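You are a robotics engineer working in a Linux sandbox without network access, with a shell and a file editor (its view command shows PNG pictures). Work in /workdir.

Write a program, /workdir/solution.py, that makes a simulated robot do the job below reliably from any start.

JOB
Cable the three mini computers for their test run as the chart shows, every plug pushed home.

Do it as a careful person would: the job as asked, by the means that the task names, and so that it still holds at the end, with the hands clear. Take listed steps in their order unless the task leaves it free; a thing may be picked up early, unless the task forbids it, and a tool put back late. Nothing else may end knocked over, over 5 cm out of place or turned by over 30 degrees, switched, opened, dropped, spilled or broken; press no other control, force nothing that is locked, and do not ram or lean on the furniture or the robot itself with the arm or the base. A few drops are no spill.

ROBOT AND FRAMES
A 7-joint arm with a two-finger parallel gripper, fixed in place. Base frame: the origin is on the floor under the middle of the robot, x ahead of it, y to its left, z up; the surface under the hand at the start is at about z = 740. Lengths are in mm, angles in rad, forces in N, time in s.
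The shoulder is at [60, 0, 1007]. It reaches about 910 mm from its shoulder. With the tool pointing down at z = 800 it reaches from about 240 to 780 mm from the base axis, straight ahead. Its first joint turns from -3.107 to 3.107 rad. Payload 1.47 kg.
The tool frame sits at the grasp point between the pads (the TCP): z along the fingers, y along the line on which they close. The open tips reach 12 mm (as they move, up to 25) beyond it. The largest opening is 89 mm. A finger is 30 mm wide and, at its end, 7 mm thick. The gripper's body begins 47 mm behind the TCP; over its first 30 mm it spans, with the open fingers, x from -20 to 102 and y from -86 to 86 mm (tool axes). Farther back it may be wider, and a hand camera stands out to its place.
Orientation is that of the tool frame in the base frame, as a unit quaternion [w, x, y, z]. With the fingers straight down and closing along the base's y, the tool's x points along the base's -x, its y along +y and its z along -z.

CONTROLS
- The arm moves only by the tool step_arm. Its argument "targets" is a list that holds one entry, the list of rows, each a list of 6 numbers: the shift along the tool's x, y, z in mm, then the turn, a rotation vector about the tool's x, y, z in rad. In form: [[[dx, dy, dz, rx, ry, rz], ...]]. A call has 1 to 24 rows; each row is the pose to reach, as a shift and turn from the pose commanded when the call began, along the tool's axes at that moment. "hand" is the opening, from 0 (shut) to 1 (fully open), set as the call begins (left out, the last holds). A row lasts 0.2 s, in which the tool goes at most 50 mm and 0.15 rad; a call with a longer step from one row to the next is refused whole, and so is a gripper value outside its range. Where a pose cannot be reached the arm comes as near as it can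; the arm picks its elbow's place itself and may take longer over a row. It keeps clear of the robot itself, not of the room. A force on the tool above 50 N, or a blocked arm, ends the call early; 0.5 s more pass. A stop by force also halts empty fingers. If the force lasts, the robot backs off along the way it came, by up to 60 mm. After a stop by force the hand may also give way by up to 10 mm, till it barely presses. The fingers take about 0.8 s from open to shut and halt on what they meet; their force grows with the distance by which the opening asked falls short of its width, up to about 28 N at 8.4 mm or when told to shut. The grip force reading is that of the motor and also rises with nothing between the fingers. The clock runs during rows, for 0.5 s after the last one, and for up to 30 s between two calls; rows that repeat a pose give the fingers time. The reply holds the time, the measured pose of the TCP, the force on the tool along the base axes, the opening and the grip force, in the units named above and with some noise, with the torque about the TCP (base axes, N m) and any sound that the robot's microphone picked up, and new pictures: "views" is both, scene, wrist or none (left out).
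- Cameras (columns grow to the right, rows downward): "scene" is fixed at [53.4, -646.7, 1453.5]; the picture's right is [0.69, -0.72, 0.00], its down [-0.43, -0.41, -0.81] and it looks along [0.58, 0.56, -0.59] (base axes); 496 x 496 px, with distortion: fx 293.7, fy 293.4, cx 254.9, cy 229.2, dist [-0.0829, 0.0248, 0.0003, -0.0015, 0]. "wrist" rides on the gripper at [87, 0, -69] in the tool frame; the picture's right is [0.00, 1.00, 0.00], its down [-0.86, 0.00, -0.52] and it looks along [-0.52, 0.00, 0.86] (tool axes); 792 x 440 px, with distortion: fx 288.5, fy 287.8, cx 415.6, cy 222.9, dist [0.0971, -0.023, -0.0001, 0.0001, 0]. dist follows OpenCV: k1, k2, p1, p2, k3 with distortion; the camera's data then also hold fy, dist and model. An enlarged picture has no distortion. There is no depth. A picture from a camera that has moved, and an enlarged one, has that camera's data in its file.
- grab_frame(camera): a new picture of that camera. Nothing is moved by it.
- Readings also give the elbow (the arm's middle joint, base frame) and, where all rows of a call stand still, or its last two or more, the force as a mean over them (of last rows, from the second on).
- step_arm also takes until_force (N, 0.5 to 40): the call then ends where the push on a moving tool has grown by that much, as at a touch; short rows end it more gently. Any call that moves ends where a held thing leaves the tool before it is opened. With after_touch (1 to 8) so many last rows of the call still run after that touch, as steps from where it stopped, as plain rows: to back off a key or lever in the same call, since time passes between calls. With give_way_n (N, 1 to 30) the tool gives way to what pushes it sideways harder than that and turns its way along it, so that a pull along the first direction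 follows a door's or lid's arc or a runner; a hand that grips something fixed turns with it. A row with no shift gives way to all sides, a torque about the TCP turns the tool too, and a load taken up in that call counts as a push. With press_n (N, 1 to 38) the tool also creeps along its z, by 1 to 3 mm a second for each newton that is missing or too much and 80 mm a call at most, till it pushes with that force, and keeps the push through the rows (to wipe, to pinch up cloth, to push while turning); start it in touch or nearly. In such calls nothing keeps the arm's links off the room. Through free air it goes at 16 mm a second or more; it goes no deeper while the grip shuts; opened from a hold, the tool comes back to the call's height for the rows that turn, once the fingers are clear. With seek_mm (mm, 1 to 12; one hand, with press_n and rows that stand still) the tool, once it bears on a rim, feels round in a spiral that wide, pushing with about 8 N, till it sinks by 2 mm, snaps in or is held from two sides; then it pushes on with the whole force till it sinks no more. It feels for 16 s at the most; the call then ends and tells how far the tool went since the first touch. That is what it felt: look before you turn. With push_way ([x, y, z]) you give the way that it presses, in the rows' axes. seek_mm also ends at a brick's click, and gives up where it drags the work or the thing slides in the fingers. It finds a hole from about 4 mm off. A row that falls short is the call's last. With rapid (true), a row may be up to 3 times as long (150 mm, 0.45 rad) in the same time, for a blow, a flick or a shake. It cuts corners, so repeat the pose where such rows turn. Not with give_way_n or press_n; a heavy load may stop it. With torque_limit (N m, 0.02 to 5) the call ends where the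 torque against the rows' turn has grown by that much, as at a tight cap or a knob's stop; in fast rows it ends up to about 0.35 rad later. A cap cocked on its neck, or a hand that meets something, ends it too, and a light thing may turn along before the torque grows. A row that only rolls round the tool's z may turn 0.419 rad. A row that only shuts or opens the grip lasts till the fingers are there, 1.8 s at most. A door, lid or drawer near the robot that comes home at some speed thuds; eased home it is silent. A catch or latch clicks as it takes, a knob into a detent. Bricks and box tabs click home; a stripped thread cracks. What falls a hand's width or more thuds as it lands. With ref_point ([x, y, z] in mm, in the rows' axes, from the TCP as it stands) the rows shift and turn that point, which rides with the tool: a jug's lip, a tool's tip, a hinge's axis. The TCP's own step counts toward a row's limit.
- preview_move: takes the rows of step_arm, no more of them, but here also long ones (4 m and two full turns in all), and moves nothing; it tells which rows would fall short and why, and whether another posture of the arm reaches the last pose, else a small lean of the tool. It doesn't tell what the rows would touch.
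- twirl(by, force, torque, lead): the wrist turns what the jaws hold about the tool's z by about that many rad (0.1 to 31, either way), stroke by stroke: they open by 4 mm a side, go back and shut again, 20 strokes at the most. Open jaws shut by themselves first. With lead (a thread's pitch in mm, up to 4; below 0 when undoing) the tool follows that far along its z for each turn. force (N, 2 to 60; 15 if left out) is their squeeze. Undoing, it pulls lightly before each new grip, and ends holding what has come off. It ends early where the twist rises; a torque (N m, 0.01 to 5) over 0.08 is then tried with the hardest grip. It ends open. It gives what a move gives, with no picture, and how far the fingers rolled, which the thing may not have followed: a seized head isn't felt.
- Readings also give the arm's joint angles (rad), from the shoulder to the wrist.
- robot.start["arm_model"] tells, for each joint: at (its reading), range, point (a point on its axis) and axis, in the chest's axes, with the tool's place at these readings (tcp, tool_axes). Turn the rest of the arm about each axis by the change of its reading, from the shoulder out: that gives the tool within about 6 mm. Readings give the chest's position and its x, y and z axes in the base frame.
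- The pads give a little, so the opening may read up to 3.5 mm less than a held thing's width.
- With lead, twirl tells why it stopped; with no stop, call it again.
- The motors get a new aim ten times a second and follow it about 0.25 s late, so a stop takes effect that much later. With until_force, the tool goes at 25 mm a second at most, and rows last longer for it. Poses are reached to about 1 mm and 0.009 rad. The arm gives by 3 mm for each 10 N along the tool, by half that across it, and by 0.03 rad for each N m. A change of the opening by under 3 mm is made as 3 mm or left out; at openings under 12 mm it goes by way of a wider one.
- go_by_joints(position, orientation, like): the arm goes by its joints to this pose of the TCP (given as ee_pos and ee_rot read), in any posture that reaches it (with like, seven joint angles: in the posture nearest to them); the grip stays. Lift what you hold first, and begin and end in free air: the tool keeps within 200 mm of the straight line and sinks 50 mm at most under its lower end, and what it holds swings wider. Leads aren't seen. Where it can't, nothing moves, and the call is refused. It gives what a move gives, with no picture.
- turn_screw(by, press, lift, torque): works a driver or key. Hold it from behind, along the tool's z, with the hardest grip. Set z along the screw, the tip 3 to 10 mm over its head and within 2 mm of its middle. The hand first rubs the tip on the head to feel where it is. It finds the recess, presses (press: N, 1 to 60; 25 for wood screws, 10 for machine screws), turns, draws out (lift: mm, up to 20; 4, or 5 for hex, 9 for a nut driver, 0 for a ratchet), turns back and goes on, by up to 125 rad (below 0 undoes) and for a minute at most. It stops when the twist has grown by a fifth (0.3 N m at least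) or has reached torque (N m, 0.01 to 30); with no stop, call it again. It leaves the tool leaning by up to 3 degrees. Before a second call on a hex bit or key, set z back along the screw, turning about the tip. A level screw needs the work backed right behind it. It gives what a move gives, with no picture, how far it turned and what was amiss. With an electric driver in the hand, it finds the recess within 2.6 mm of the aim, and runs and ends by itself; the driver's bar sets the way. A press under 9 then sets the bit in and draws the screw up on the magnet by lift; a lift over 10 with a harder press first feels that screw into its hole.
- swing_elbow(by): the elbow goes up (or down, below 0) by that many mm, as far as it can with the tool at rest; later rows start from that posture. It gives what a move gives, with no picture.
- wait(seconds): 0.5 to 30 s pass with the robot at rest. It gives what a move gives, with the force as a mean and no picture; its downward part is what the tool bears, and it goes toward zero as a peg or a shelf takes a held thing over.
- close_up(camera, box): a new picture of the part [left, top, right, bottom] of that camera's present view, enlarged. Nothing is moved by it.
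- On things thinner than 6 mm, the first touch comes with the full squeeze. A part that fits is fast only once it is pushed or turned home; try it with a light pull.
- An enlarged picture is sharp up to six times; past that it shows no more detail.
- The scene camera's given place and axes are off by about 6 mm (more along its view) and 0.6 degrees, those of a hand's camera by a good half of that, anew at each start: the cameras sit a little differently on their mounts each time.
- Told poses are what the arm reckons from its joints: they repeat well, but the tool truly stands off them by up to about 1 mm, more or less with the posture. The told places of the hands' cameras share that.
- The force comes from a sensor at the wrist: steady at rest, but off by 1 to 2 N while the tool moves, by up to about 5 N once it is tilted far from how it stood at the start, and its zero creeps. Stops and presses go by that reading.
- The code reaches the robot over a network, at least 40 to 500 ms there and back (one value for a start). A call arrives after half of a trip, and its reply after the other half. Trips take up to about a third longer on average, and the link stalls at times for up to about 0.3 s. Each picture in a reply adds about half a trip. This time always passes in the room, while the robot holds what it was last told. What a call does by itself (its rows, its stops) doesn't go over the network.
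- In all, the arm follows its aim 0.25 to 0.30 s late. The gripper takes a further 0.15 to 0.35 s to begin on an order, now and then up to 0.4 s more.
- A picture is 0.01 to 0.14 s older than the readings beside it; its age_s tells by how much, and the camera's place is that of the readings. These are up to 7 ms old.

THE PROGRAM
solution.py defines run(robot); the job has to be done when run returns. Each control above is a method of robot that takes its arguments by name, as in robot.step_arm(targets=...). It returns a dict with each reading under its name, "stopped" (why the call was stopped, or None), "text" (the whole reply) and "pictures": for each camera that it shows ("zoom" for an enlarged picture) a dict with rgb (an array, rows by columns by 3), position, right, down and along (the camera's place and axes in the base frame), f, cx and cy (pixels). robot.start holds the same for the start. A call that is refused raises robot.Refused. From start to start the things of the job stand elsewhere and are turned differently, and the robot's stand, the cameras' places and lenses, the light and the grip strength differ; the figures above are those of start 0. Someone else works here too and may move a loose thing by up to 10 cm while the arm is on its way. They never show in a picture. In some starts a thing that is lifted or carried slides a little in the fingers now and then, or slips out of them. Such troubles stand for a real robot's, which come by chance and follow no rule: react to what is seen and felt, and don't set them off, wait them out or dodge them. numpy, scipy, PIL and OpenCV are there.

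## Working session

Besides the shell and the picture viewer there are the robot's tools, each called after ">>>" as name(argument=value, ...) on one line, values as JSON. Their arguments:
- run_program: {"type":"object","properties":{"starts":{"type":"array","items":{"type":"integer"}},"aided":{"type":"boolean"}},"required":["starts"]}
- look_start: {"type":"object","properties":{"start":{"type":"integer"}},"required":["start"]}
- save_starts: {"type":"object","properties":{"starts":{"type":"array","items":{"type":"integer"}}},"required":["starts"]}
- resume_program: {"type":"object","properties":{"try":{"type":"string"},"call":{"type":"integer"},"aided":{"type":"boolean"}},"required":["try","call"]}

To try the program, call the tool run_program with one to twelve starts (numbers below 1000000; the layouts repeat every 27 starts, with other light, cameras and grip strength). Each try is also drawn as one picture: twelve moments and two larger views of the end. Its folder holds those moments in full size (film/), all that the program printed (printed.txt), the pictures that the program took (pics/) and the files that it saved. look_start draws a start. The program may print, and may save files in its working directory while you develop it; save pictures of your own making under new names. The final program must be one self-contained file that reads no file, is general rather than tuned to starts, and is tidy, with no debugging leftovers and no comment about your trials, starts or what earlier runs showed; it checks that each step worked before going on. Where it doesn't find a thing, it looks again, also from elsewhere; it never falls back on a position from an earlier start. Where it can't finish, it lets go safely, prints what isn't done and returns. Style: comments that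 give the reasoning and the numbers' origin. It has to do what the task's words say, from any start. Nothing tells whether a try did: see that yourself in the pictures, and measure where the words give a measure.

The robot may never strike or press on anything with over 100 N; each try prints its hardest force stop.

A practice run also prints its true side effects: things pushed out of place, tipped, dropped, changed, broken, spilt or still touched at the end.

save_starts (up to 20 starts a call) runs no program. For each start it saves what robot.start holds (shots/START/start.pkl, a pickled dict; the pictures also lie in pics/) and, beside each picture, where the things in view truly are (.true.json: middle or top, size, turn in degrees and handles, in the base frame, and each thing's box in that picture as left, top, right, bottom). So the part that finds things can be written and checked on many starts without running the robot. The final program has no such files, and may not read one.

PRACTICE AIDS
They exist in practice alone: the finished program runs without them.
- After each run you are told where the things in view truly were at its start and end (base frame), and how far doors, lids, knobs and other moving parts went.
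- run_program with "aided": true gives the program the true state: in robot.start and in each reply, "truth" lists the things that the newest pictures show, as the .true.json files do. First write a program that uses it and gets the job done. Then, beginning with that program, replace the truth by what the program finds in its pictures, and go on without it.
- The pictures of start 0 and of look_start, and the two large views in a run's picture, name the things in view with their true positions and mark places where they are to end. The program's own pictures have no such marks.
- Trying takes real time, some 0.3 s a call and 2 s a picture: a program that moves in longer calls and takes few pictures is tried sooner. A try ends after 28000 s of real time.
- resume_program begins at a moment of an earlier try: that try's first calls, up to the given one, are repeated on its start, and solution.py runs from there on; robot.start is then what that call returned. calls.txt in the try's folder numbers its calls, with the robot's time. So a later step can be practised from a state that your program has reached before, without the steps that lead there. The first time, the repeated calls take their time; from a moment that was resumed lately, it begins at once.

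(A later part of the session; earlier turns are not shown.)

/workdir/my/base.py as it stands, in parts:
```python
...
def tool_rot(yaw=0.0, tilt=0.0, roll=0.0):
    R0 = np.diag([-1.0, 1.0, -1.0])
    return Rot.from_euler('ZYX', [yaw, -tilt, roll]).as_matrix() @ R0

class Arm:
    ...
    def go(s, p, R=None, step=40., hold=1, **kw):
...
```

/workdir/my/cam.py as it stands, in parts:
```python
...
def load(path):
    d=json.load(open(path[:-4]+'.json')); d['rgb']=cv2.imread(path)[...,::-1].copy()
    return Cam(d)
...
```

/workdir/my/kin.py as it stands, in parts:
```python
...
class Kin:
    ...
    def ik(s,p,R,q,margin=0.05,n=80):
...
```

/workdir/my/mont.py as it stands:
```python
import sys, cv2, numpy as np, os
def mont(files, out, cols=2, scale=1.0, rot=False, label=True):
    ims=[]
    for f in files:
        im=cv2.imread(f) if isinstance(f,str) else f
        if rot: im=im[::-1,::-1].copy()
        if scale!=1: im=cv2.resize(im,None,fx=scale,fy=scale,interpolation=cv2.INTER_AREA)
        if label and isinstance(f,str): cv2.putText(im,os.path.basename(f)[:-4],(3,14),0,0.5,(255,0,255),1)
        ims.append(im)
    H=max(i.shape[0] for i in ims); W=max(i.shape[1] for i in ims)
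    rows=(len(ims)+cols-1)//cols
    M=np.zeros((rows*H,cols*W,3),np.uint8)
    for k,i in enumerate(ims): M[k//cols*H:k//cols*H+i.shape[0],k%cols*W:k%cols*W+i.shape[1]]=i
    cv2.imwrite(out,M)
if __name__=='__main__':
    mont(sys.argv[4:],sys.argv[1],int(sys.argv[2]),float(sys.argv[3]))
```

```bash
cd /workdir; grep -v '^\(chest\|elbow\|joint\|ee_\|torque\|force\|opening\|finger\)' runs/006_start0/printed.txt | sed -e 's/clock: //; s/ee_pos: //; s/finger_force: [0-9.]*//; s/stopped in row.*changed.*/FORCE/; s/stopped in row [0-9]*: //; s/; the commanded.*//; s/the tool went since the first touch/went/; s/stops so far: [^;]*//' | cut -c1-230 | grep -v '^carry\|^front' | head -130
```

```text
red N1 [([570.0, 158.0, 746.0], -79.0, 90, [740.0, 753.0]), ([578.0, 117.0, 746.0], -79.0, 90, [740.0, 753.0])]
down | 6.6; [562.7, 156.2, 768.3]; force: [-0.1, -0.3, 0.7]; opening: 25.2; 
grip | 8.2; [562.6, 156.3, 768.4]; force: [0.0, -0.4, 0.9]; mean force: [0.16, -0.35, 0.8]; opening: 15.1; 
    [([650.0, 198.0, 790.0], -91.0, 90, [783.0, 797.0]), ([597.0, 106.0, 746.0], -124.0, 90, [740.0, 753.0])]
touch | 16.4; [648.2, 197.9, 810.3]; force: [-0.1, -0.3, -1.1]; opening: 14.9; ; FORCE
seek | 20.0; [659.0, 198.7, 810.7]; force: [-1.2, -0.2, -1.1]; mean force: [-12.05, -1.61, 1.72]; opening: 14.9; ; went: [6.8, 0.2, 0.4]; it sank and bears again, or is held from two sides
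    rel home [ 1.1  0.7 -1. ]
pull | 21.7; [659.0, 198.7, 810.7]; force: [-0.6, -0.4, -0.1]; opening: 14.9; ; FORCE
    [([665.0, 199.0, 789.0], -90.0, 88, [781.0, 796.0]), ([604.0, 101.0, 746.0], -128.0, 90, [740.0, 753.0])]
red Rn [([604.0, 101.0, 746.0], -128.0, 90, [740.0, 753.0])]
down | 32.3; [598.5, 106.3, 768.0]; force: [0.4, 0.0, 0.4]; opening: 25.9; 
grip | 33.7; [598.3, 106.3, 767.8]; force: [0.4, 0.1, 0.5]; mean force: [0.31, 0.05, 0.58]; opening: 14.9; 
    [([665.0, 199.0, 789.0], -90.0, 89, [781.0, 796.0]), ([650.0, 70.0, 791.0], -90.0, 90, [784.0, 797.0])]
touch | 42.0; [648.0, 71.3, 810.0]; force: [0.6, 0.9, -2.6]; opening: 15.1; ; FORCE
seek | 45.2; [656.9, 71.8, 810.4]; force: [-0.5, 0.0, -1.6]; mean force: [-9.08, -0.19, 0.7]; opening: 14.9; ; went: [6.0, 0.2, 0.2]; it sank and bears again, or is held from two sides
    rel home [-1.   0.8 -1.3]
pull | 46.9; [656.8, 71.8, 810.3]; force: [-0.6, -0.4, 0.2]; opening: 14.9; ; FORCE
    [([665.0, 198.0, 788.0], -90.0, 89, [781.0, 795.0]), ([664.0, 71.0, 789.0], -90.0, 88, [781.0, 796.0])]
green N2 [([604.0, 23.0, 746.0], -96.0, 90, [740.0, 753.0]), ([600.0, -19.0, 746.0], -96.0, 90, [740.0, 753.0])]
down | 58.3; [596.4, 23.8, 767.8]; force: [0.0, -0.4, 0.3]; opening: 25.9; 
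grip | 59.7; [596.4, 23.8, 767.9]; force: [-0.2, -0.2, 0.3]; mean force: [-0.1, -0.23, 0.38]; opening: 15.1; 
    [([652.0, 162.0, 790.0], -90.0, 90, [783.0, 797.0]), ([604.0, -19.0, 746.0], -128.0, 90, [740.0, 753.0])]
touch | 68.4; [648.1, 162.6, 810.4]; force: [-0.7, 0.0, -0.5]; opening: 14.9; ; FORCE
seek | 72.4; [656.8, 163.3, 811.3]; force: [-2.8, -0.9, -0.1]; mean force: [-13.82, -1.16, 2.07]; opening: 14.9; ; went: [6.7, 0.6, 1.0]; it sank and bears again, or is held from two sides
    rel home [-1.1  1.3 -0.4]
pull | 74.1; [656.7, 163.3, 811.1]; force: [-1.4, -0.6, 0.3]; opening: 14.9; ; FORCE
    [([663.0, 163.0, 789.0], -91.0, 88, [781.0, 796.0]), ([604.0, -18.0, 746.0], -132.0, 90, [740.0, 753.0])]
green Gn [([604.0, -18.0, 746.0], -132.0, 90, [740.0, 753.0])]
down | 85.4; [597.7, -12.8, 767.5]; force: [-0.1, -0.5, 0.3]; opening: 25.9; 
grip | 86.8; [597.8, -12.8, 767.7]; force: [0.0, -0.4, 0.5]; mean force: [-0.07, -0.47, 0.43]; opening: 15.1; 
    [([663.0, 163.0, 789.0], -90.0, 89, [781.0, 796.0]), ([651.0, -56.0, 790.0], -90.0, 90, [783.0, 796.0])]
touch | 95.1; [648.7, -55.1, 810.0]; force: [-1.4, 0.3, -2.9]; opening: 15.1; 
seek | 98.7; [660.2, -55.2, 810.2]; force: [-2.4, 0.5, -1.7]; mean force: [-11.26, 0.4, 1.29]; opening: 14.9; ; went: [9.3, -0.2, 0.2]; heard: snap; it sank and bears again, or is held from two sides
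    rel home [ 2.3  0.3 -1.5]
pull | 100.4; [660.2, -55.2, 810.2]; force: [-1.6, 0.2, -0.8]; opening: 14.9; ; FORCE
    [([663.0, 162.0, 788.0], -90.0, 89, [781.0, 795.0]), ([667.0, -56.0, 789.0], -90.0, 88, [781.0, 796.0])]
switch [ 0.78882692 -0.07778754 -0.99347442  2.13877852 -0.07531857  1.04652828
  2.97625928] 113.0
blue Bn [([526.0, -78.0, 746.0], -85.0, 90, [740.0, 753.0]), ([529.0, -120.0, 746.0], -85.0, 90, [740.0, 753.0])]
down | 119.1; [522.0, -120.1, 770.4]; force: [-0.7, -0.3, 2.6]; opening: 25.9; ; FORCE
grip | 120.8; [522.0, -120.4, 770.7]; force: [-0.3, -1.1, 1.5]; mean force: [-0.11, -0.75, 1.59]; opening: 15.1; 
    [([529.0, -75.0, 746.0], -65.0, 90, [740.0, 753.0]), ([650.0, -182.0, 787.0], -90.0, 90, [781.0, 794.0])]
touch | 129.4; [649.2, -182.1, 812.3]; force: [0.6, -0.3, 0.0]; opening: 14.9; ; FORCE
seek | 133.9; [659.3, -183.0, 813.8]; force: [-1.1, -0.3, 0.0]; mean force: [-14.58, 0.66, 3.31]; opening: 14.9; ; went: [7.0, -0.4, 1.3]; it sank and bears again, or is held from two sides
    rel home [ 1.4 -1.   2.1]
pull | 135.6; [659.2, -183.1, 813.7]; force: [-1.4, -0.1, 0.3]; opening: 14.9; ; FORCE
    [([531.0, -66.0, 746.0], -52.0, 90, [740.0, 753.0]), ([663.0, -183.0, 789.0], -89.0, 88, [781.0, 796.0])]
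blue N3 [([531.0, -66.0, 746.0], -52.0, 90, [740.0, 753.0])]
down | 146.2; [525.2, -70.8, 767.9]; force: [0.5, -0.5, 0.6]; opening: 25.9; 
grip | 147.6; [525.1, -70.8, 767.8]; force: [0.5, -0.4, 0.4]; mean force: [0.43, -0.33, 0.67]; opening: 15.1; 
    [([650.0, 126.0, 791.0], -90.0, 90, [784.0, 797.0]), ([663.0, -183.0, 788.0], -90.0, 89, [781.0, 795.0])]
touch | 157.6; [649.5, 126.1, 810.0]; force: [-1.5, -0.5, -3.0]; opening: 14.9; 
seek | 161.4; [660.3, 126.4, 810.2]; force: [-3.0, -0.4, -1.6]; mean force: [-10.95, -0.91, -0.1]; opening: 14.9; ; went: [6.5, 0.1, 0.0]; heard: snap; it sank and bears again, or is held from two sides
    rel home [ 2.4  0.4 -1.5]
pull | 163.1; [660.3, 126.4, 810.2]; force: [-1.7, -0.2, -0.5]; opening: 14.9; ; FORCE
    [([667.0, 126.0, 789.0], -90.0, 88, [781.0, 796.0]), ([663.0, -182.0, 788.0], -91.0, 89, [781.0, 795.0])]
switch [-0.33282964  0.18196112  0.88159184  1.94587021 -0.15876867  1.08467692
 -2.52592683] 175.7
yellow M [([572.0, 260.0, 746.0], -98.0, 90, [740.0, 752.0]), ([567.0, 218.0, 746.0], -98.0, 90, [740.0, 752.0])]
down | 181.6; [566.5, 261.3, 767.4]; force: [0.3, -0.3, 0.5]; opening: 30.7; 
grip | 183.2; [566.5, 261.1, 767.7]; force: [0.2, -0.7, 0.4]; mean force: [0.23, -0.64, 0.28]; opening: 20.9; 
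    [([652.0, 275.0, 790.0], -90.0, 90, [784.0, 796.0]), ([588.0, 198.0, 746.0], -118.0, 90, [740.0, 752.0])]
touch | 191.3; [650.7, 274.6, 810.1]; force: [-0.7, 0.5, -2.3]; opening: 20.9; ; FORCE
seek | 208.7; [655.6, 276.7, 810.8]; force: [-12.9, -2.5, -5.7]; mean force: [-7.93, -0.77, -0.52]; opening: 21.1; ; went: [3.5, 1.4, 0.7]
    rel home [-2.3  1.7 -0.9]
pull | 210.6; [655.5, 276.6, 810.7]; force: [-0.9, -0.4, -0.6]; opening: 21.1; ; FORCE
    [([660.0, 276.0, 788.0], -92.0, 90, [782.0, 794.0]), ([593.0, 191.0, 746.0], -123.0, 90, [740.0, 752.0])]
yellow Gv [([593.0, 191.0, 746.0], -123.0, 90, [740.0, 752.0])]
down | 221.2; [589.7, 195.6, 775.1]; force: [-0.3, -0.8, 1.0]; opening: 30.0; ; FORCE
grip | 222.7; [589.5, 195.4, 775.1]; force: [-0.7, -0.8, 0.8]; mean force: [-0.64, -0.74, 0.87]; opening: 21.1; 
    [([660.0, 274.0, 787.0], -86.0, 92, [780.0, 794.0]), ([604.0, 35.0, 753.0], -146.0, 60, [736.0, 771.0])]
touch | 233.0; [654.2, -91.4, 811.9]; force: [0.1, 0.0, 0.1]; opening: 0.0; 
seek | 250.8; [661.6, -93.0, 810.4]; force: [-8.1, 4.0, 3.7]; mean force: [-7.61, 2.99, 3.0]; opening: 0.0; ; went: [0.1, -2.0, -0.8]
    rel home [ 3.7 -1.5 -1.3]
pull | 252.7; [661.4, -92.6, 810.4]; force: [0.2, -0.7, 0.1]; opening: 0.0; ; FORCE
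    [([660.0, 274.0, 787.0], -86.0, 92, [780.0, 794.0]), ([604.0, 35.0, 753.0], -146.0, 60, [736.0, 771.0])]
switch [ 0.12486605  0.30948058 -0.81407113  1.80799804  0.24736496  1.12961479
  2.36947178] 264.8
black HC [([646.0, -147.0, 746.0], -99.0, 90, [740.0, 752.0]), ([647.0, -190.0, 746.0], -98.0, 90, [740.0, 752.0])]
down | 269.9; [642.2, -189.8, 817.0]; force: [-2.4, -0.5, 4.1]; opening: 22.1; ; FORCE
grip | 271.6; [642.4, -189.7, 816.5]; force: [0.0, 0.7, 1.7]; mean force: [-0.9, 0.42, 2.81]; opening: 0.0; 
    [([646.0, -147.0, 746.0], -99.0, 90, [740.0, 752.0]), ([647.0, -190.0, 746.0], -98.0, 90, [740.0, 752.0])]
touch | 280.6; [654.8, -385.1, 811.8]; force: [0.1, 0.0, 0.5]; opening: 0.0; 
seek | 298.4; [661.9, -383.2, 810.6]; force: [-8.1, -3.8, 1.0]; mean force: [-7.5, -2.87, 1.09]; opening: 0.0; ; went: [0.1, 1.6, -0.3]
    rel home [ 4.   1.8 -1.1]
pull | 300.1; [661.7, -380.6, 811.0]; force: [-4.0, -2.4, 0.3]; opening: 0.0; 
    [([646.0, -147.0, 746.0], -99.0, 90, [740.0, 752.0]), ([647.0, -190.0, 746.0], -98.0, 90, [740.0, 752.0])]
black Bp [([646.0, -147.0, 746.0], -99.0, 90, [740.0, 752.0]), ([647.0, -190.0, 746.0], -98.0, 90, [740.0, 752.0])]
down | 309.9; [642.3, -188.1, 816.5]; force: [-3.3, 0.1, 4.5]; opening: 21.1; ; FORCE
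grip | 311.3; [642.9, -187.0, 816.2]; force: [-0.3, 1.4, 3.6]; mean force: [-1.13, 0.97, 3.83]; opening: 0.0; 
    [([646.0, -147.0, 746.0], -99.0, 90, [740.0, 752.0]), ([647.0, -190.0, 746.0], -98.0, 90, [740.0, 752.0])]
touch | 318.6; [654.2, -254.0, 812.0]; force: [0.1, -0.3, 0.4]; opening: 0.0; 
seek | 336.4; [661.8, -252.7, 809.3]; force: [-8.1, -1.1, 1.7]; mean force: [-7.94, 0.23, 2.15]; opening: 0.0; ; went: [0.1, 1.7, -2.8]
    rel home [ 3.9  1.3 -2.4]
pull | 338.0; [661.8, -252.7, 809.3]; force: [-4.9, -2.1, 0.2]; opening: 0.0; 
    [([646.0, -147.0, 746.0], -99.0, 90, [740.0, 752.0]), ([647.0, -190.0, 746.0], -98.0, 90, [740.0, 752.0])]
black HB [([646.0, -147.0, 746.0], -99.0, 90, [740.0, 752.0]), ([647.0, -190.0, 746.0], -98.0, 90, [740.0, 752.0])]
down | 347.7; [636.3, -190.1, 816.3]; force: [-1.3, -0.1, 3.1]; opening: 22.8; ; ; FORCE
grip | 349.4; [636.2, -190.0, 816.2]; force: [0.1, -0.2, 0.3]; mean force: [-0.14, -0.2, 1.03]; opening: 0.0; ; 
    [([646.0, -147.0, 746.0], -99.0, 90, [740.0, 752.0]), ([647.0, -190.0, 746.0], -98.0, 90, [740.0, 752.0])]
touch | 357.8; [654.1, -349.4, 811.9]; force: [0.2, 0.1, 0.6]; opening: 0.0; ; 
seek | 375.6; [661.8, -347.9, 811.9]; force: [-8.0, -1.3, 0.1]; mean force: [-7.57, -1.05, 0.26]; opening: 0.0; ; went: [0.1, 1.8, 0.2]; 
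    rel home [3.9 1.1 0.2]
pull | 377.2; [661.7, -347.5, 812.0]; force: [-4.0, -2.0, -0.9]; opening: 0.0; ; 
    [([646.0, -147.0, 746.0], -99.0, 90, [740.0, 752.0]), ([647.0, -190.0, 746.0], -98.0, 90, [740.0, 752.0])]
black Gp [([646.0, -147.0, 746.0], -99.0, 90, [740.0, 752.0]), ([647.0, -190.0, 746.0], -98.0, 90, [740.0, 752.0])]
down | 386.7; [636.9, -190.3, 816.4]; force: [-1.7, 0.2, 2.6]; opening: 23.3; ; ; FORCE
grip | 388.1; [636.8, -190.3, 816.3]; force: [-0.2, -0.4, 0.4]; mean force: [-0.38, -0.24, 0.85]; opening: 0.0; ; 
    [([646.0, -147.0, 746.0], -99.0, 90, [740.0, 752.0]), ([647.0, -190.0, 746.0], -98.0, 90, [740.0, 752.0])]
touch | 395.2; [653.2, -127.5, 811.3]; force: [0.0, -0.3, 0.2]; opening: 0.0; ; 
seek | 413.0; [661.4, -125.6, 811.7]; force: [-7.3, -2.2, -0.3]; mean force: [-7.84, -1.66, 0.48]; opening: 0.0; ; went: [0.0, 2.3, 0.1]; 
    rel home [3.5 1.9 0. ]
pull | 414.6; [661.3, -125.1, 812.0]; force: [-4.3, -2.3, -1.0]; opening: 0.0; ; 
    [([646.0, -147.0, 746.0], -99.0, 90, [740.0, 752.0]), ([647.0, -190.0, 746.0], -98.0, 90, [740.0, 752.0])]
black HA [([646.0, -147.0, 746.0], -99.0, 90, [740.0, 752.0]), ([647.0, -190.0, 746.0], -98.0, 90, [740.0, 752.0])]
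down | 423.9; [641.4, -189.5, 817.0]; force: [-2.2, 0.1, 3.9]; opening: 21.1; ; ; FORCE
grip | 425.1; [641.8, -190.0, 816.1]; force: [0.5, 0.0, 1.6]; mean force: [-0.59, 0.85, 2.95]; opening: 0.0; ; 
    [([646.0, -147.0, 746.0], -99.0, 90, [740.0, 752.0]), ([647.0, -190.0, 746.0], -98.0, 90, [740.0, 752.0])]
touch | 432.9; [653.5, -312.6, 812.5]; force: [0.1, -0.3, 0.1]; opening: 0.0; ; 
seek | 450.8; [661.8, -315.6, 810.6]; force: [-11.2, -0.1, 4.5]; mean force: [-7.98, -0.68, 3.05]; opening: 0.0; ; went: [0.2, -2.7, -1.4]; 
    rel home [ 3.9 -2.6 -1.1]
pull | 452.4; [661.7, -315.2, 810.1]; force: [-4.6, -2.3, 2.0]; opening: 0.0; ; 
    [([646.0, -147.0, 746.0], -99.0, 90, [740.0, 752.0]), ([647.0, -190.0, 746.0], -98.0, 90, [740.0, 752.0])]
black Rp [([646.0, -147.0, 746.0], -99.0, 90, [740.0, 752.0]), ([647.0, -190.0, 746.0], -98.0, 90, [740.0, 752.0])]
down | 463.6; [640.0, -145.9, 768.3]; force: [-0.1, -0.1, 0.0]; opening: 22.8; ; 
grip | 465.0; [639.9, -146.0, 768.4]; force: [-0.1, 0.1, -0.1]; mean force: [-0.13, -0.11, -0.01]; opening: 12.0; ; 
    [([654.0, -1.0, 789.0], -90.0, 90, [783.0, 795.0]), ([658.0, -189.0, 746.0], -126.0, 90, [740.0, 752.0])]
touch | 473.7; [650.9, -1.2, 811.2]; force: [0.0, 0.2, -0.1]; opening: 12.0; ; ; FORCE
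seek | 477.6; [661.0, -0.8, 811.8]; force: [-0.9, -0.3, -0.3]; mean force: [-12.32, -0.21, 2.44]; opening: 12.0; ; went: [9.0, 0.1, 0.8]; heard: snap; ; it sank and bears again, or is held from two sides
    rel home [3.1 0.2 0.1]
```

View /workdir/runs/006_start0/film.png

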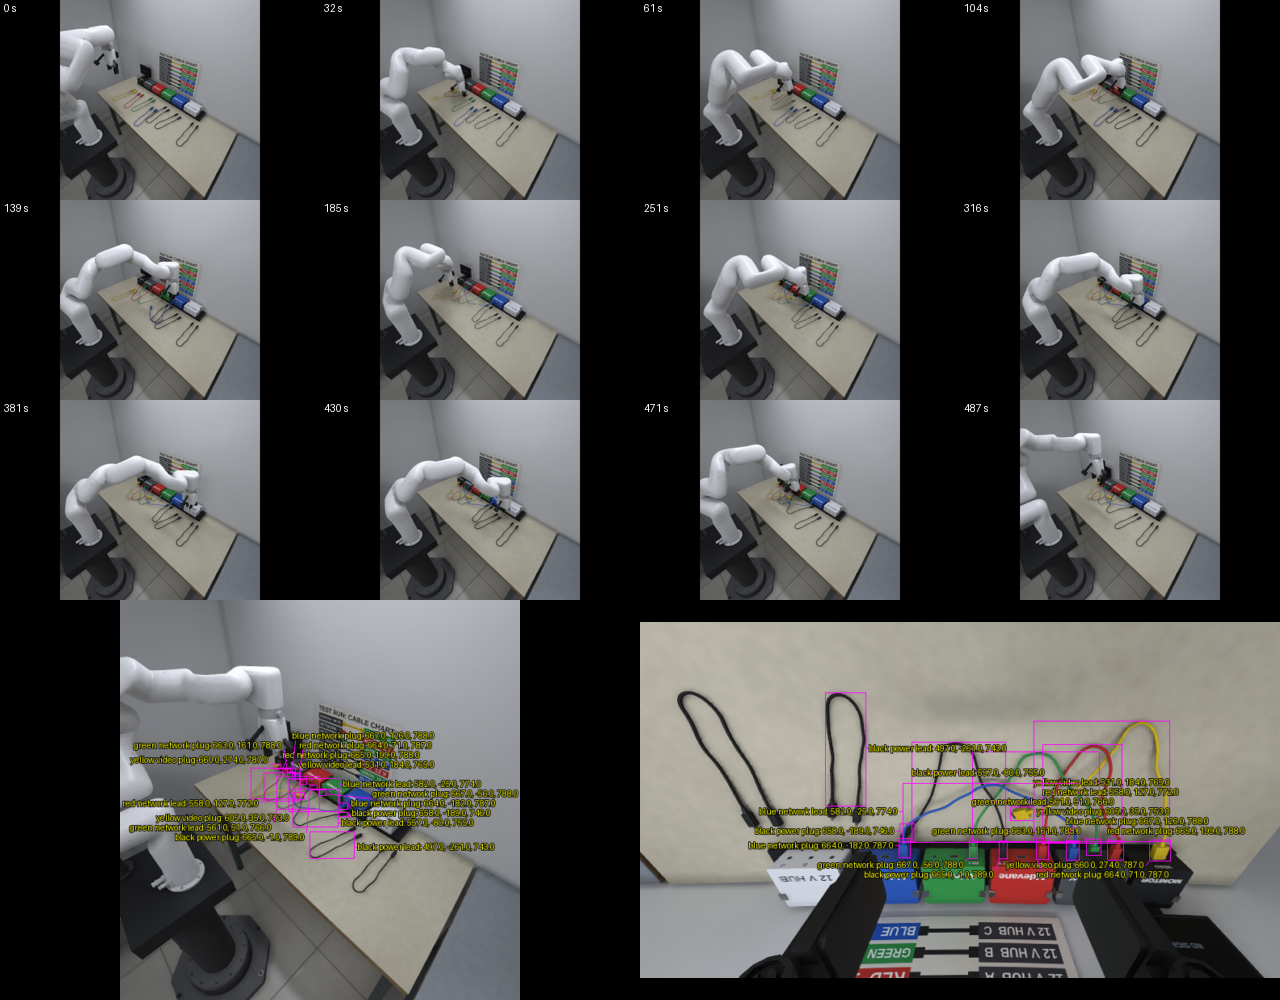

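```bash
cd /workdir/runs/006_start0/pics; ls *wrist.png | tr '\n' ' '; python3 -c "
import sys,glob; sys.path.insert(0,'/workdir/my')
from mont import *
f=sorted(glob.glob('*wrist.png'))
mont([f[i] for i in (4,7,10,13,16,19,22,23,24,25)],'/workdir/my/a.png',rot=True)
"; sed -n 80,112p ../calls.txt | tr '\n' ';'; grep -n "^carry" ../printed.txt | cut -c1-200 | sed -n 8,12p
```

```text
000_wrist.png 001_wrist.png 009_wrist.png 015_wrist.png 016_wrist.png 024_wrist.png 030_wrist.png 031_wrist.png 039_wrist.png 045_wrist.png 046_wrist.png 054_wrist.png 060_wrist.png 064_wrist.png 072_wrist.png 078_wrist.png 079_wrist.png 086_wrist.png 092_wrist.png 096_wrist.png 103_wrist.png 109_wrist.png 110_wrist.png 117_wrist.png 123_wrist.png 126_wrist.png 133_wrist.png 139_wrist.png 140_wrist.png 146_wrist.png 152_wrist.png 153_wrist.png 159_wrist.png 165_wrist.png 166_wrist.png 172_wrist.png 178_wrist.png 179_wrist.png 185_wrist.png 191_wrist.png 192_wrist.png 198_wrist.png 203_wrist.png 204_wrist.png 80 183.2 s step_arm;81 185.0 s step_arm;82 187.0 s step_arm;83 188.6 s step_arm;84 191.3 s step_arm;85 208.7 s step_arm;86 210.6 s step_arm;87 211.9 s step_arm;88 213.7 s step_arm;89 216.2 s step_arm;90 218.3 s step_arm;91 221.2 s step_arm;92 222.7 s step_arm;93 224.5 s step_arm;94 228.0 s step_arm;95 230.5 s step_arm;96 233.0 s step_arm;97 250.8 s step_arm;98 252.7 s step_arm;99 254.1 s step_arm;100 255.9 s step_arm;101 257.8 s step_arm;102 264.8 s go_by_joints;103 266.2 s step_arm;104 268.7 s step_arm;105 269.9 s step_arm;106 271.6 s step_arm;107 272.8 s step_arm;108 276.6 s step_arm;109 277.9 s step_arm;110 280.6 s step_arm;111 298.4 s step_arm;112 300.1 s step_arm;105:carry | clock: 228.0; ee_pos: [617.8, 10.7, 827.0]; force: [0.0, -0.5, 0.1]; opening: 0.0; finger_force: 22.1; stopped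 in row 13: the held thing left the tool; the commanded pose is now the measur
128:carry | clock: 276.6; ee_pos: [635.5, -385.4, 828.5]; force: [0.0, -0.1, 0.3]; opening: 0.0; finger_force: 22.6
139:carry | clock: 314.5; ee_pos: [634.9, -254.1, 826.6]; force: [0.2, -0.7, 0.0]; opening: 0.0; finger_force: 20.7
150:carry | clock: 353.7; ee_pos: [634.3, -349.6, 825.8]; force: [0.1, -0.1, 0.6]; opening: 0.0; finger_force: 22.5; stops so far: 1, the hardest at 50 N
161:carry | clock: 391.3; ee_pos: [634.5, -127.3, 826.6]; force: [-0.4, -0.3, 0.7]; opening: 0.0; finger_force: 22.1; stops so far: 2, the hardest at 50 N
```

View /workdir/my/a.png

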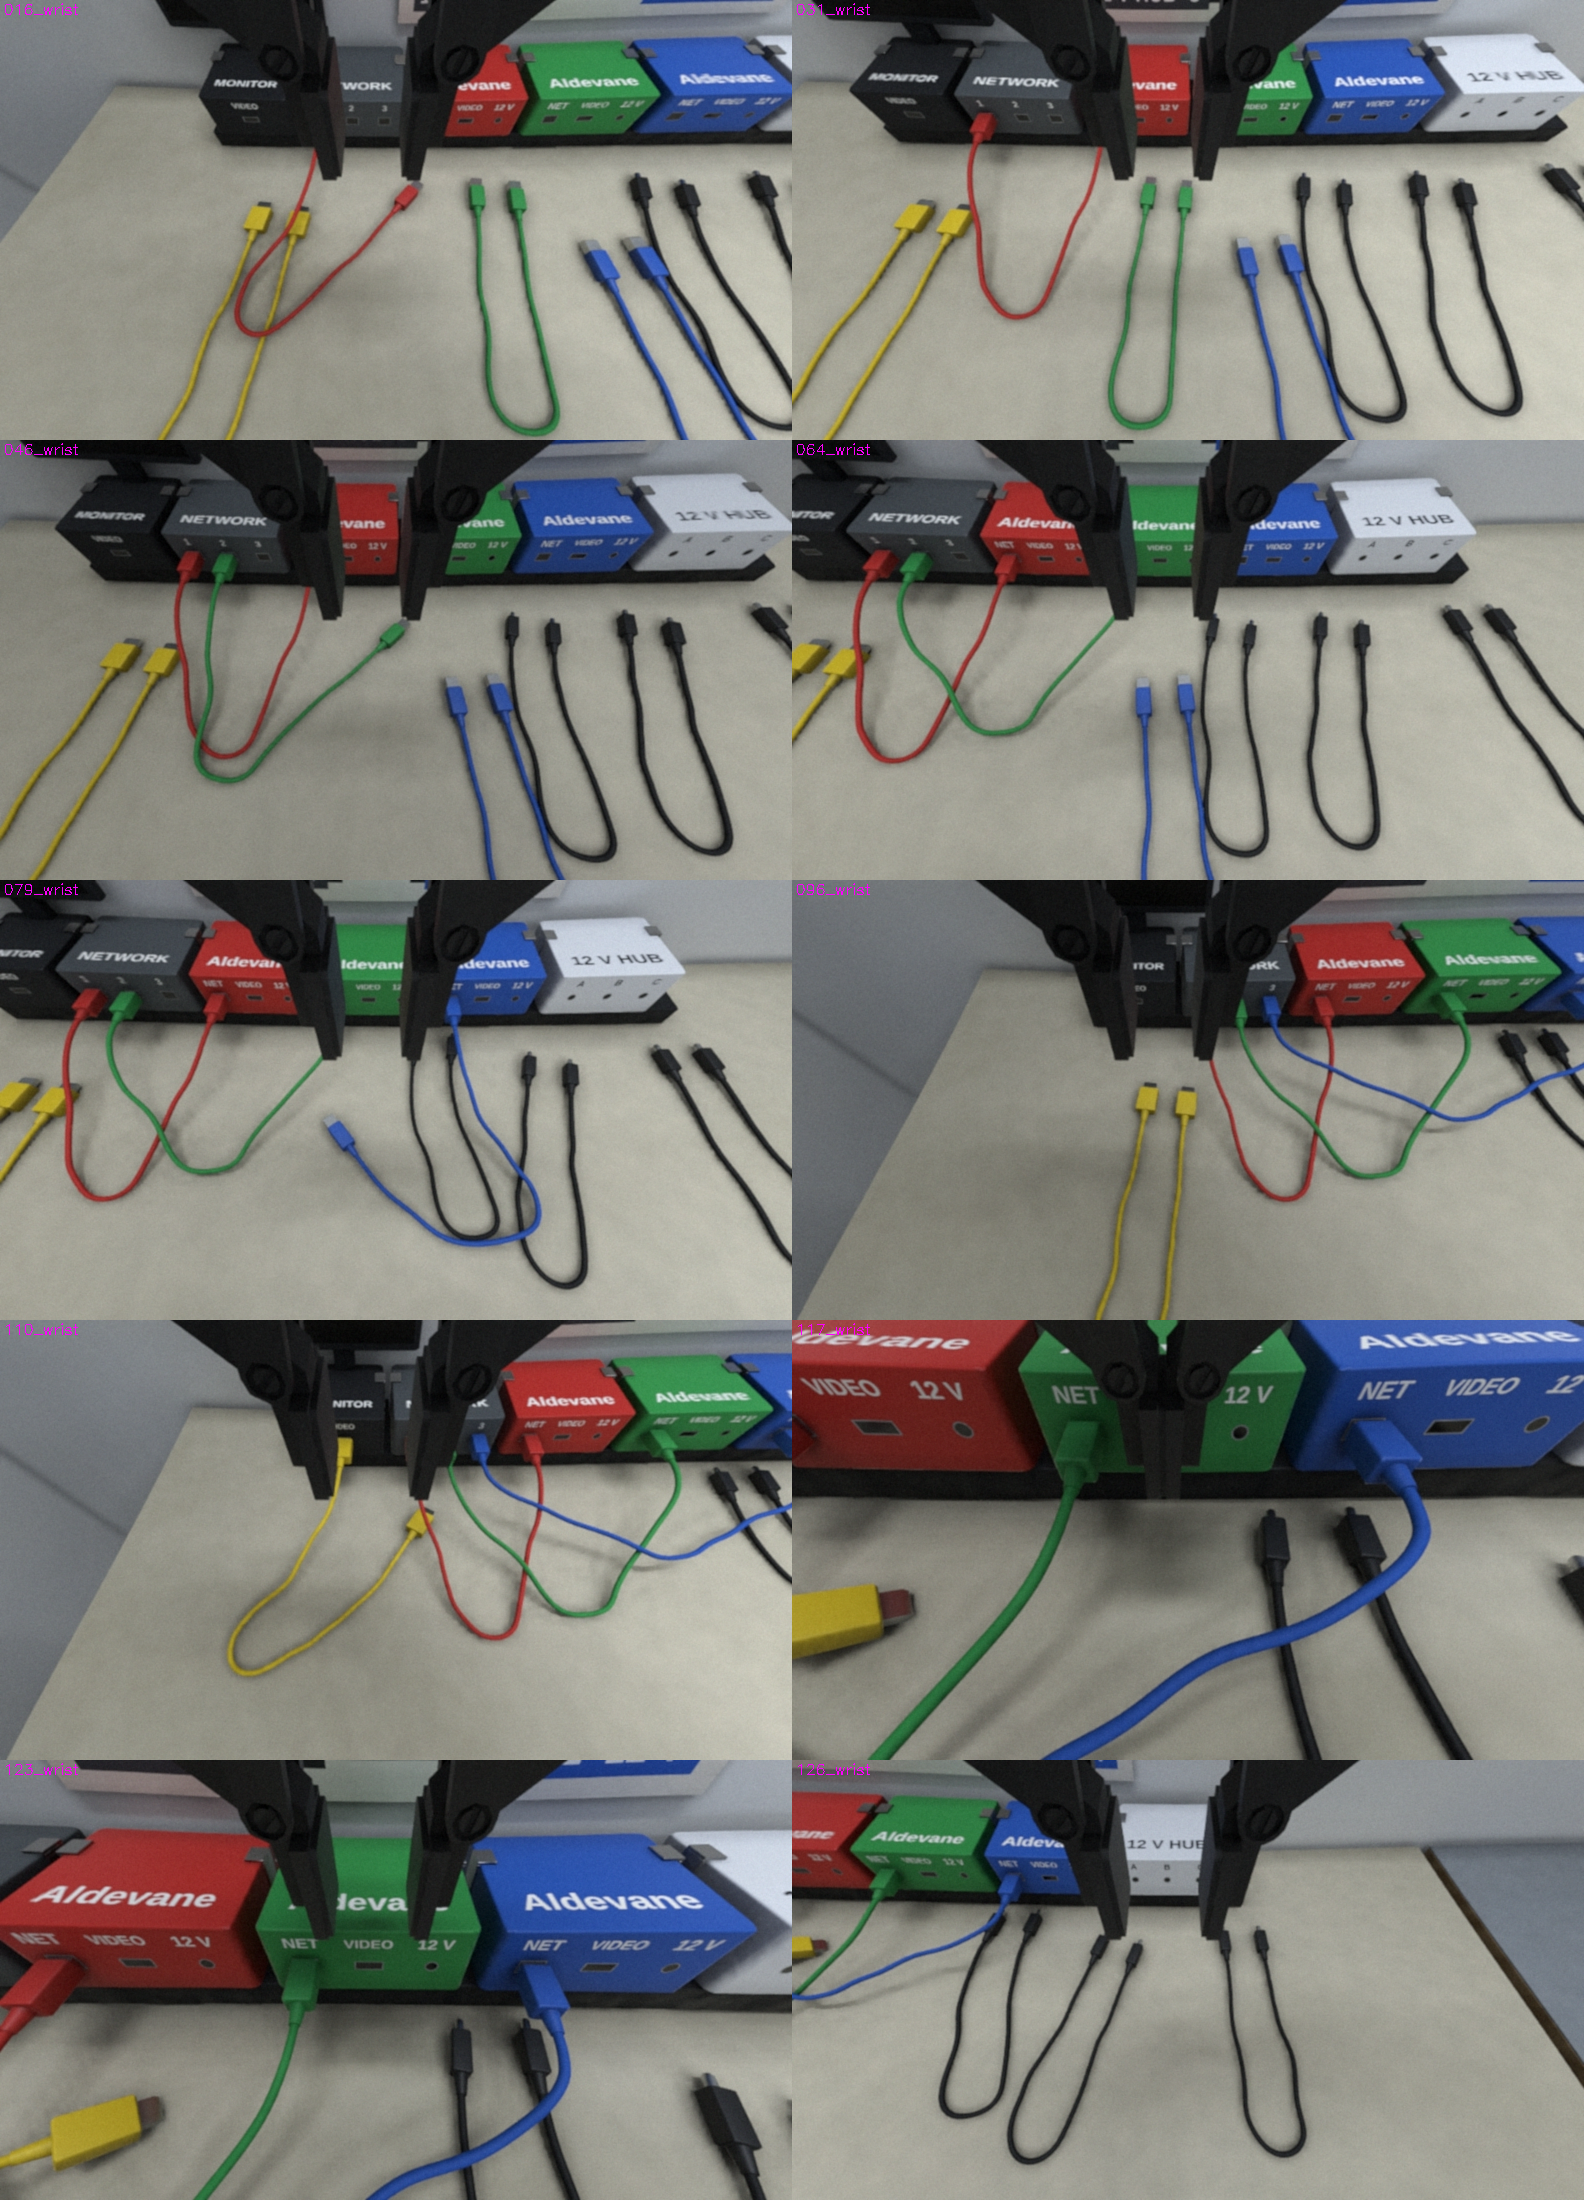

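```bash
cd /workdir
python3 - <<'EOF'
import sys; sys.path.insert(0,'my')
from cam import *
import json
np.set_printoptions(precision=2,suppress=True,linewidth=200)
for i in (0,2,3,4,5,7,9,15,17,18,19,20,23,26,30,33,36,38):
    c=load(f'shots/{i}/pics/000_wrist.png')
    T=json.load(open(f'shots/{i}/pics/000_wrist.true.json'))['things']
    tab=np.median(c.rgb[60:240].reshape(-1,3),0)
    s=f'{i} {tab.astype(int)} '
    for nm in ('yellow','red','green','blue','black'):
        P=[t for t in T if t['name'].startswith(nm) and 'plug' in t['name']]
        if not P: continue
        b=P[0]['box']; pad=6
        px=c.rgb[max(0,b[1]-pad):b[3]+pad,max(0,b[0]-pad):b[2]+pad].reshape(-1,3)/tab
        k=np.argsort(px.min(1))[len(px)//40:len(px)//9]
        s+=f'{nm[:3]}{np.median(px[k],0)} '
    print(s)
EOF
```

```text
0 [164 163 151] yel[1.15 1.04 0.3 ] red[0.99 0.36 0.38] gre[0.35 0.8  0.5 ] blu[0.31 0.45 0.91] bla[0.23 0.25 0.27] Traceback (most recent call last):
  File "<stdin>", line 13, in <module>
KeyError: 'box'
```

```bash
cd /workdir; python3 - <<'EOF'
import sys; sys.path.insert(0,'my')
from cam import *
import json
np.set_printoptions(precision=2,suppress=True,linewidth=200)
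for i in (0,2,3,4,5,7,9,15,17,18,19,20,23,26,30,33,36,38):
    c=load(f'shots/{i}/pics/000_wrist.png')
    T=json.load(open(f'shots/{i}/pics/000_wrist.true.json'))['things']
    tab=np.median(c.rgb[60:240].reshape(-1,3),0)
    s=f'{i} {tab.astype(int)} '
    for nm in ('yellow','red','green','blue','black'):
        P=[t for t in T if t['name'].startswith(nm) and 'plug' in t['name'] and 'box' in t]
        if not P: continue
        b=P[0]['box']; pad=6
        px=c.rgb[max(0,b[1]-pad):b[3]+pad,max(0,b[0]-pad):b[2]+pad].reshape(-1,3)/tab
        k=np.argsort(px.min(1))[len(px)//40:len(px)//9]
        s+=f'{nm[:3]}{np.median(px[k],0)} '
    print(s)
EOF
cat my/base.py my/kin.py > solution.py; cat >> solution.py <<'EOF'
def run(robot):
    a = Arm(robot); K = Kin(robot.start)
    def jgo(sg, p, R):
        phi = np.arctan2(p[1], p[0])
        seed = np.array([phi + 0.6 * sg, 0.6, -0.7 * sg, 1.9, 0.5 * sg, 0.9, 2.6 * sg])
        q = K.ik(np.array(p), R, seed)
        x, y, z, w = Rot.from_matrix(R).as_quat()
        a.last = robot.go_by_joints(position=list(map(float, p)), orientation=[w, x, y, z], like=list(map(float, q)))
    log = []
    def shot(tag, p, R, **kw):
        r = a.go(p, R, views='wrist', hold=2, **kw)
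        log.append((tag, {k: v for k, v in r.items()}))
        print(tag, p, (a.p - p).round(1), r['joint angles'], r['stopped'])
    sg = np.sign(a.last['joint angles'][6])
    shot('over', [380, 0, 1000], tool_rot(0, 0.6))
    pic = a.last['pictures']['wrist']
    T = [t for t in robot.start['truth'] + a.last['truth'] if 'plug' in t['name']]
    # rough rail place from the green box
    hsv = cv2.cvtColor(pic['rgb'], cv2.COLOR_RGB2HSV)
    m = ((hsv[..., 0] > 45) & (hsv[..., 0] < 85) & (hsv[..., 1] > 90)).astype(np.uint8); m[270:] = 0
    m = cv2.morphologyEx(m, cv2.MORPH_OPEN, np.ones((7, 7), np.uint8))
    n, l, st, ce = cv2.connectedComponentsWithStats(m); k = 1 + np.argmax(st[1:, 4])
    u, v = st[k, 0] + st[k, 2] / 2, st[k, 1]
    d = pic['along'] + pic['right'] * (u - pic['cx']) / pic['f'] + pic['down'] * (v - pic['cy']) / pic['f']
    G = pic['position'] + d * (767 - pic['position'][2]) / d[2]; fx, gy = G[:2]; print('green', G)
    def aim(target, dist, yaw, tilt, roll=0):
        R = tool_rot(yaw, tilt, roll)
        look = R @ [-0.45, 0, 0.89]
        return list(np.array(target) - dist * look - R @ [87, 0, -69]), R
    def side(s):
        if np.sign(a.last['joint angles'][6]) != s:
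            a.go([430, 0, 950], tool_rot()); jgo(s, [430, -100 * s, 950], tool_rot())
    for s in (sg, -sg):
        side(s)
        y0 = gy + (200 if s < 0 else -130)
        for yaw, tilt, roll, dist in ((0, 0.5, 0, 230), (0.7 * s, 0.3, 0, 230), (0, 0.0, 0, 230), (0, 0.3, 0.45, 230), (0, 0.3, -0.45, 230)):
            p, R = aim([fx, y0, 790], dist, yaw, tilt, roll); shot('cal', p, R)
        ys = (400, 250, 100) if s < 0 else (-50, -200, -350)
        for j, y in enumerate(ys):
            for x in ((fx - 60, fx - 240) if j % 2 == 0 else (fx - 240, fx - 60)):
                shot('survey', [x - 30, np.clip(gy + y, -420, 420), 900], tool_rot())
    shot('shut', [fx - 300, 100 * -a.last['joint angles'][6] / 3, 900], tool_rot(), hand=0)
    a.go(a.p * [1, 1, 0] + [0, 0, 780]); r = a.go(a.p - [0, 0, 25], step=2, hold=0, until_force=3); print('table', r['ee_pos'])
    a.go(a.p + [0, 0, 100])
    pickle.dump((robot.start, log), open('log.pkl', 'wb'))
EOF
```

```text
0 [164 163 151] yel[1.15 1.04 0.3 ] red[0.99 0.36 0.38] gre[0.35 0.8  0.5 ] blu[0.31 0.45 0.91] bla[0.23 0.25 0.27] 
2 [134 139 128] red[0.41 0.13 0.11] gre[0.17 0.36 0.2 ] blu[0.21 0.36 0.77] bla[0.22 0.23 0.23] 
3 [149 143 130] yel[0.8  0.71 0.22] red[0.68 0.25 0.21] gre[0.28 0.56 0.31] blu[0.3  0.47 0.93] bla[0.29 0.3  0.28] 
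4 [147 141 128] yel[0.97 0.88 0.27] red[0.97 0.39 0.42] gre[0.35 0.77 0.49] blu[0.26 0.37 0.77] bla[0.26 0.28 0.3 ] 
5 [121 119 110] yel[0.78 0.68 0.24] red[0.73 0.26 0.26] gre[0.33 0.77 0.5 ] blu[0.3  0.46 0.84] bla[0.22 0.24 0.25] 
7 [139 134 118] yel[1.13 1.03 0.4 ] red[0.86 0.34 0.36] gre[0.27 0.46 0.31] blu[0.23 0.31 0.51] bla[0.17 0.18 0.18] 
9 [188 178 157] yel[0.55 0.48 0.15] red[0.59 0.22 0.21] gre[0.32 0.4  0.29] blu[0.32 0.5  1.02] bla[0.3  0.3  0.32] 
15 [162 156 127] yel[1.2  1.08 0.29] red[0.81 0.39 0.38] gre[0.36 0.87 0.53] blu[0.36 0.57 1.22] bla[0.2  0.21 0.2 ] 
17 [147 139 115] yel[0.78 0.7  0.23] red[0.91 0.36 0.37] gre[0.37 0.87 0.53] blu[0.32 0.52 1.09] bla[0.23 0.24 0.24] 
18 [255 255 254] yel[1.   1.   0.28] red[0.96 0.4  0.35] gre[0.41 0.88 0.49] blu[0.44 0.64 0.97] bla[0.38 0.38 0.35] 
19 [209 207 182] yel[0.51 0.44 0.15] red[0.45 0.18 0.16] gre[0.22 0.46 0.28] blu[0.31 0.47 0.97] bla[0.31 0.31 0.34] 
20 [136 131 112] yel[0.79 0.7  0.22] red[0.94 0.34 0.34] gre[0.39 0.86 0.55] blu[0.32 0.52 1.14] bla[0.24 0.25 0.26] 
23 [146 143 126] yel[0.75 0.67 0.21] red[0.78 0.27 0.28] gre[0.32 0.78 0.46] blu[0.33 0.52 1.1 ] bla[0.29 0.3  0.33] 
26 [141 139 122] yel[1.14 1.03 0.28] red[0.99 0.39 0.4 ] gre[0.42 0.86 0.57] blu[0.3  0.5  1.08] bla[0.24 0.25 0.26] 
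30 [152 151 133] yel[1.22 1.11 0.36] red[0.88 0.34 0.36] gre[0.34 0.64 0.41] blu[0.24 0.37 0.76] bla[0.14 0.15 0.15] 
33 [172 172 155] yel[0.52 0.47 0.19] red[0.55 0.23 0.23] gre[0.29 0.6  0.38] blu[0.29 0.44 0.89] bla[0.3  0.31 0.34] 
36 [186 178 161] yel[1.26 1.15 0.39] red[0.92 0.42 0.42] gre[0.33 0.55 0.4 ] blu[0.26 0.38 0.65] bla[0.23 0.22 0.24] 
38 [139 133 122] yel[0.54 0.45 0.13] red[0.57 0.2  0.19] gre[0.27 0.56 0.33] blu[0.29 0.47 0.94] bla[0.24 0.25 0.25] 
```

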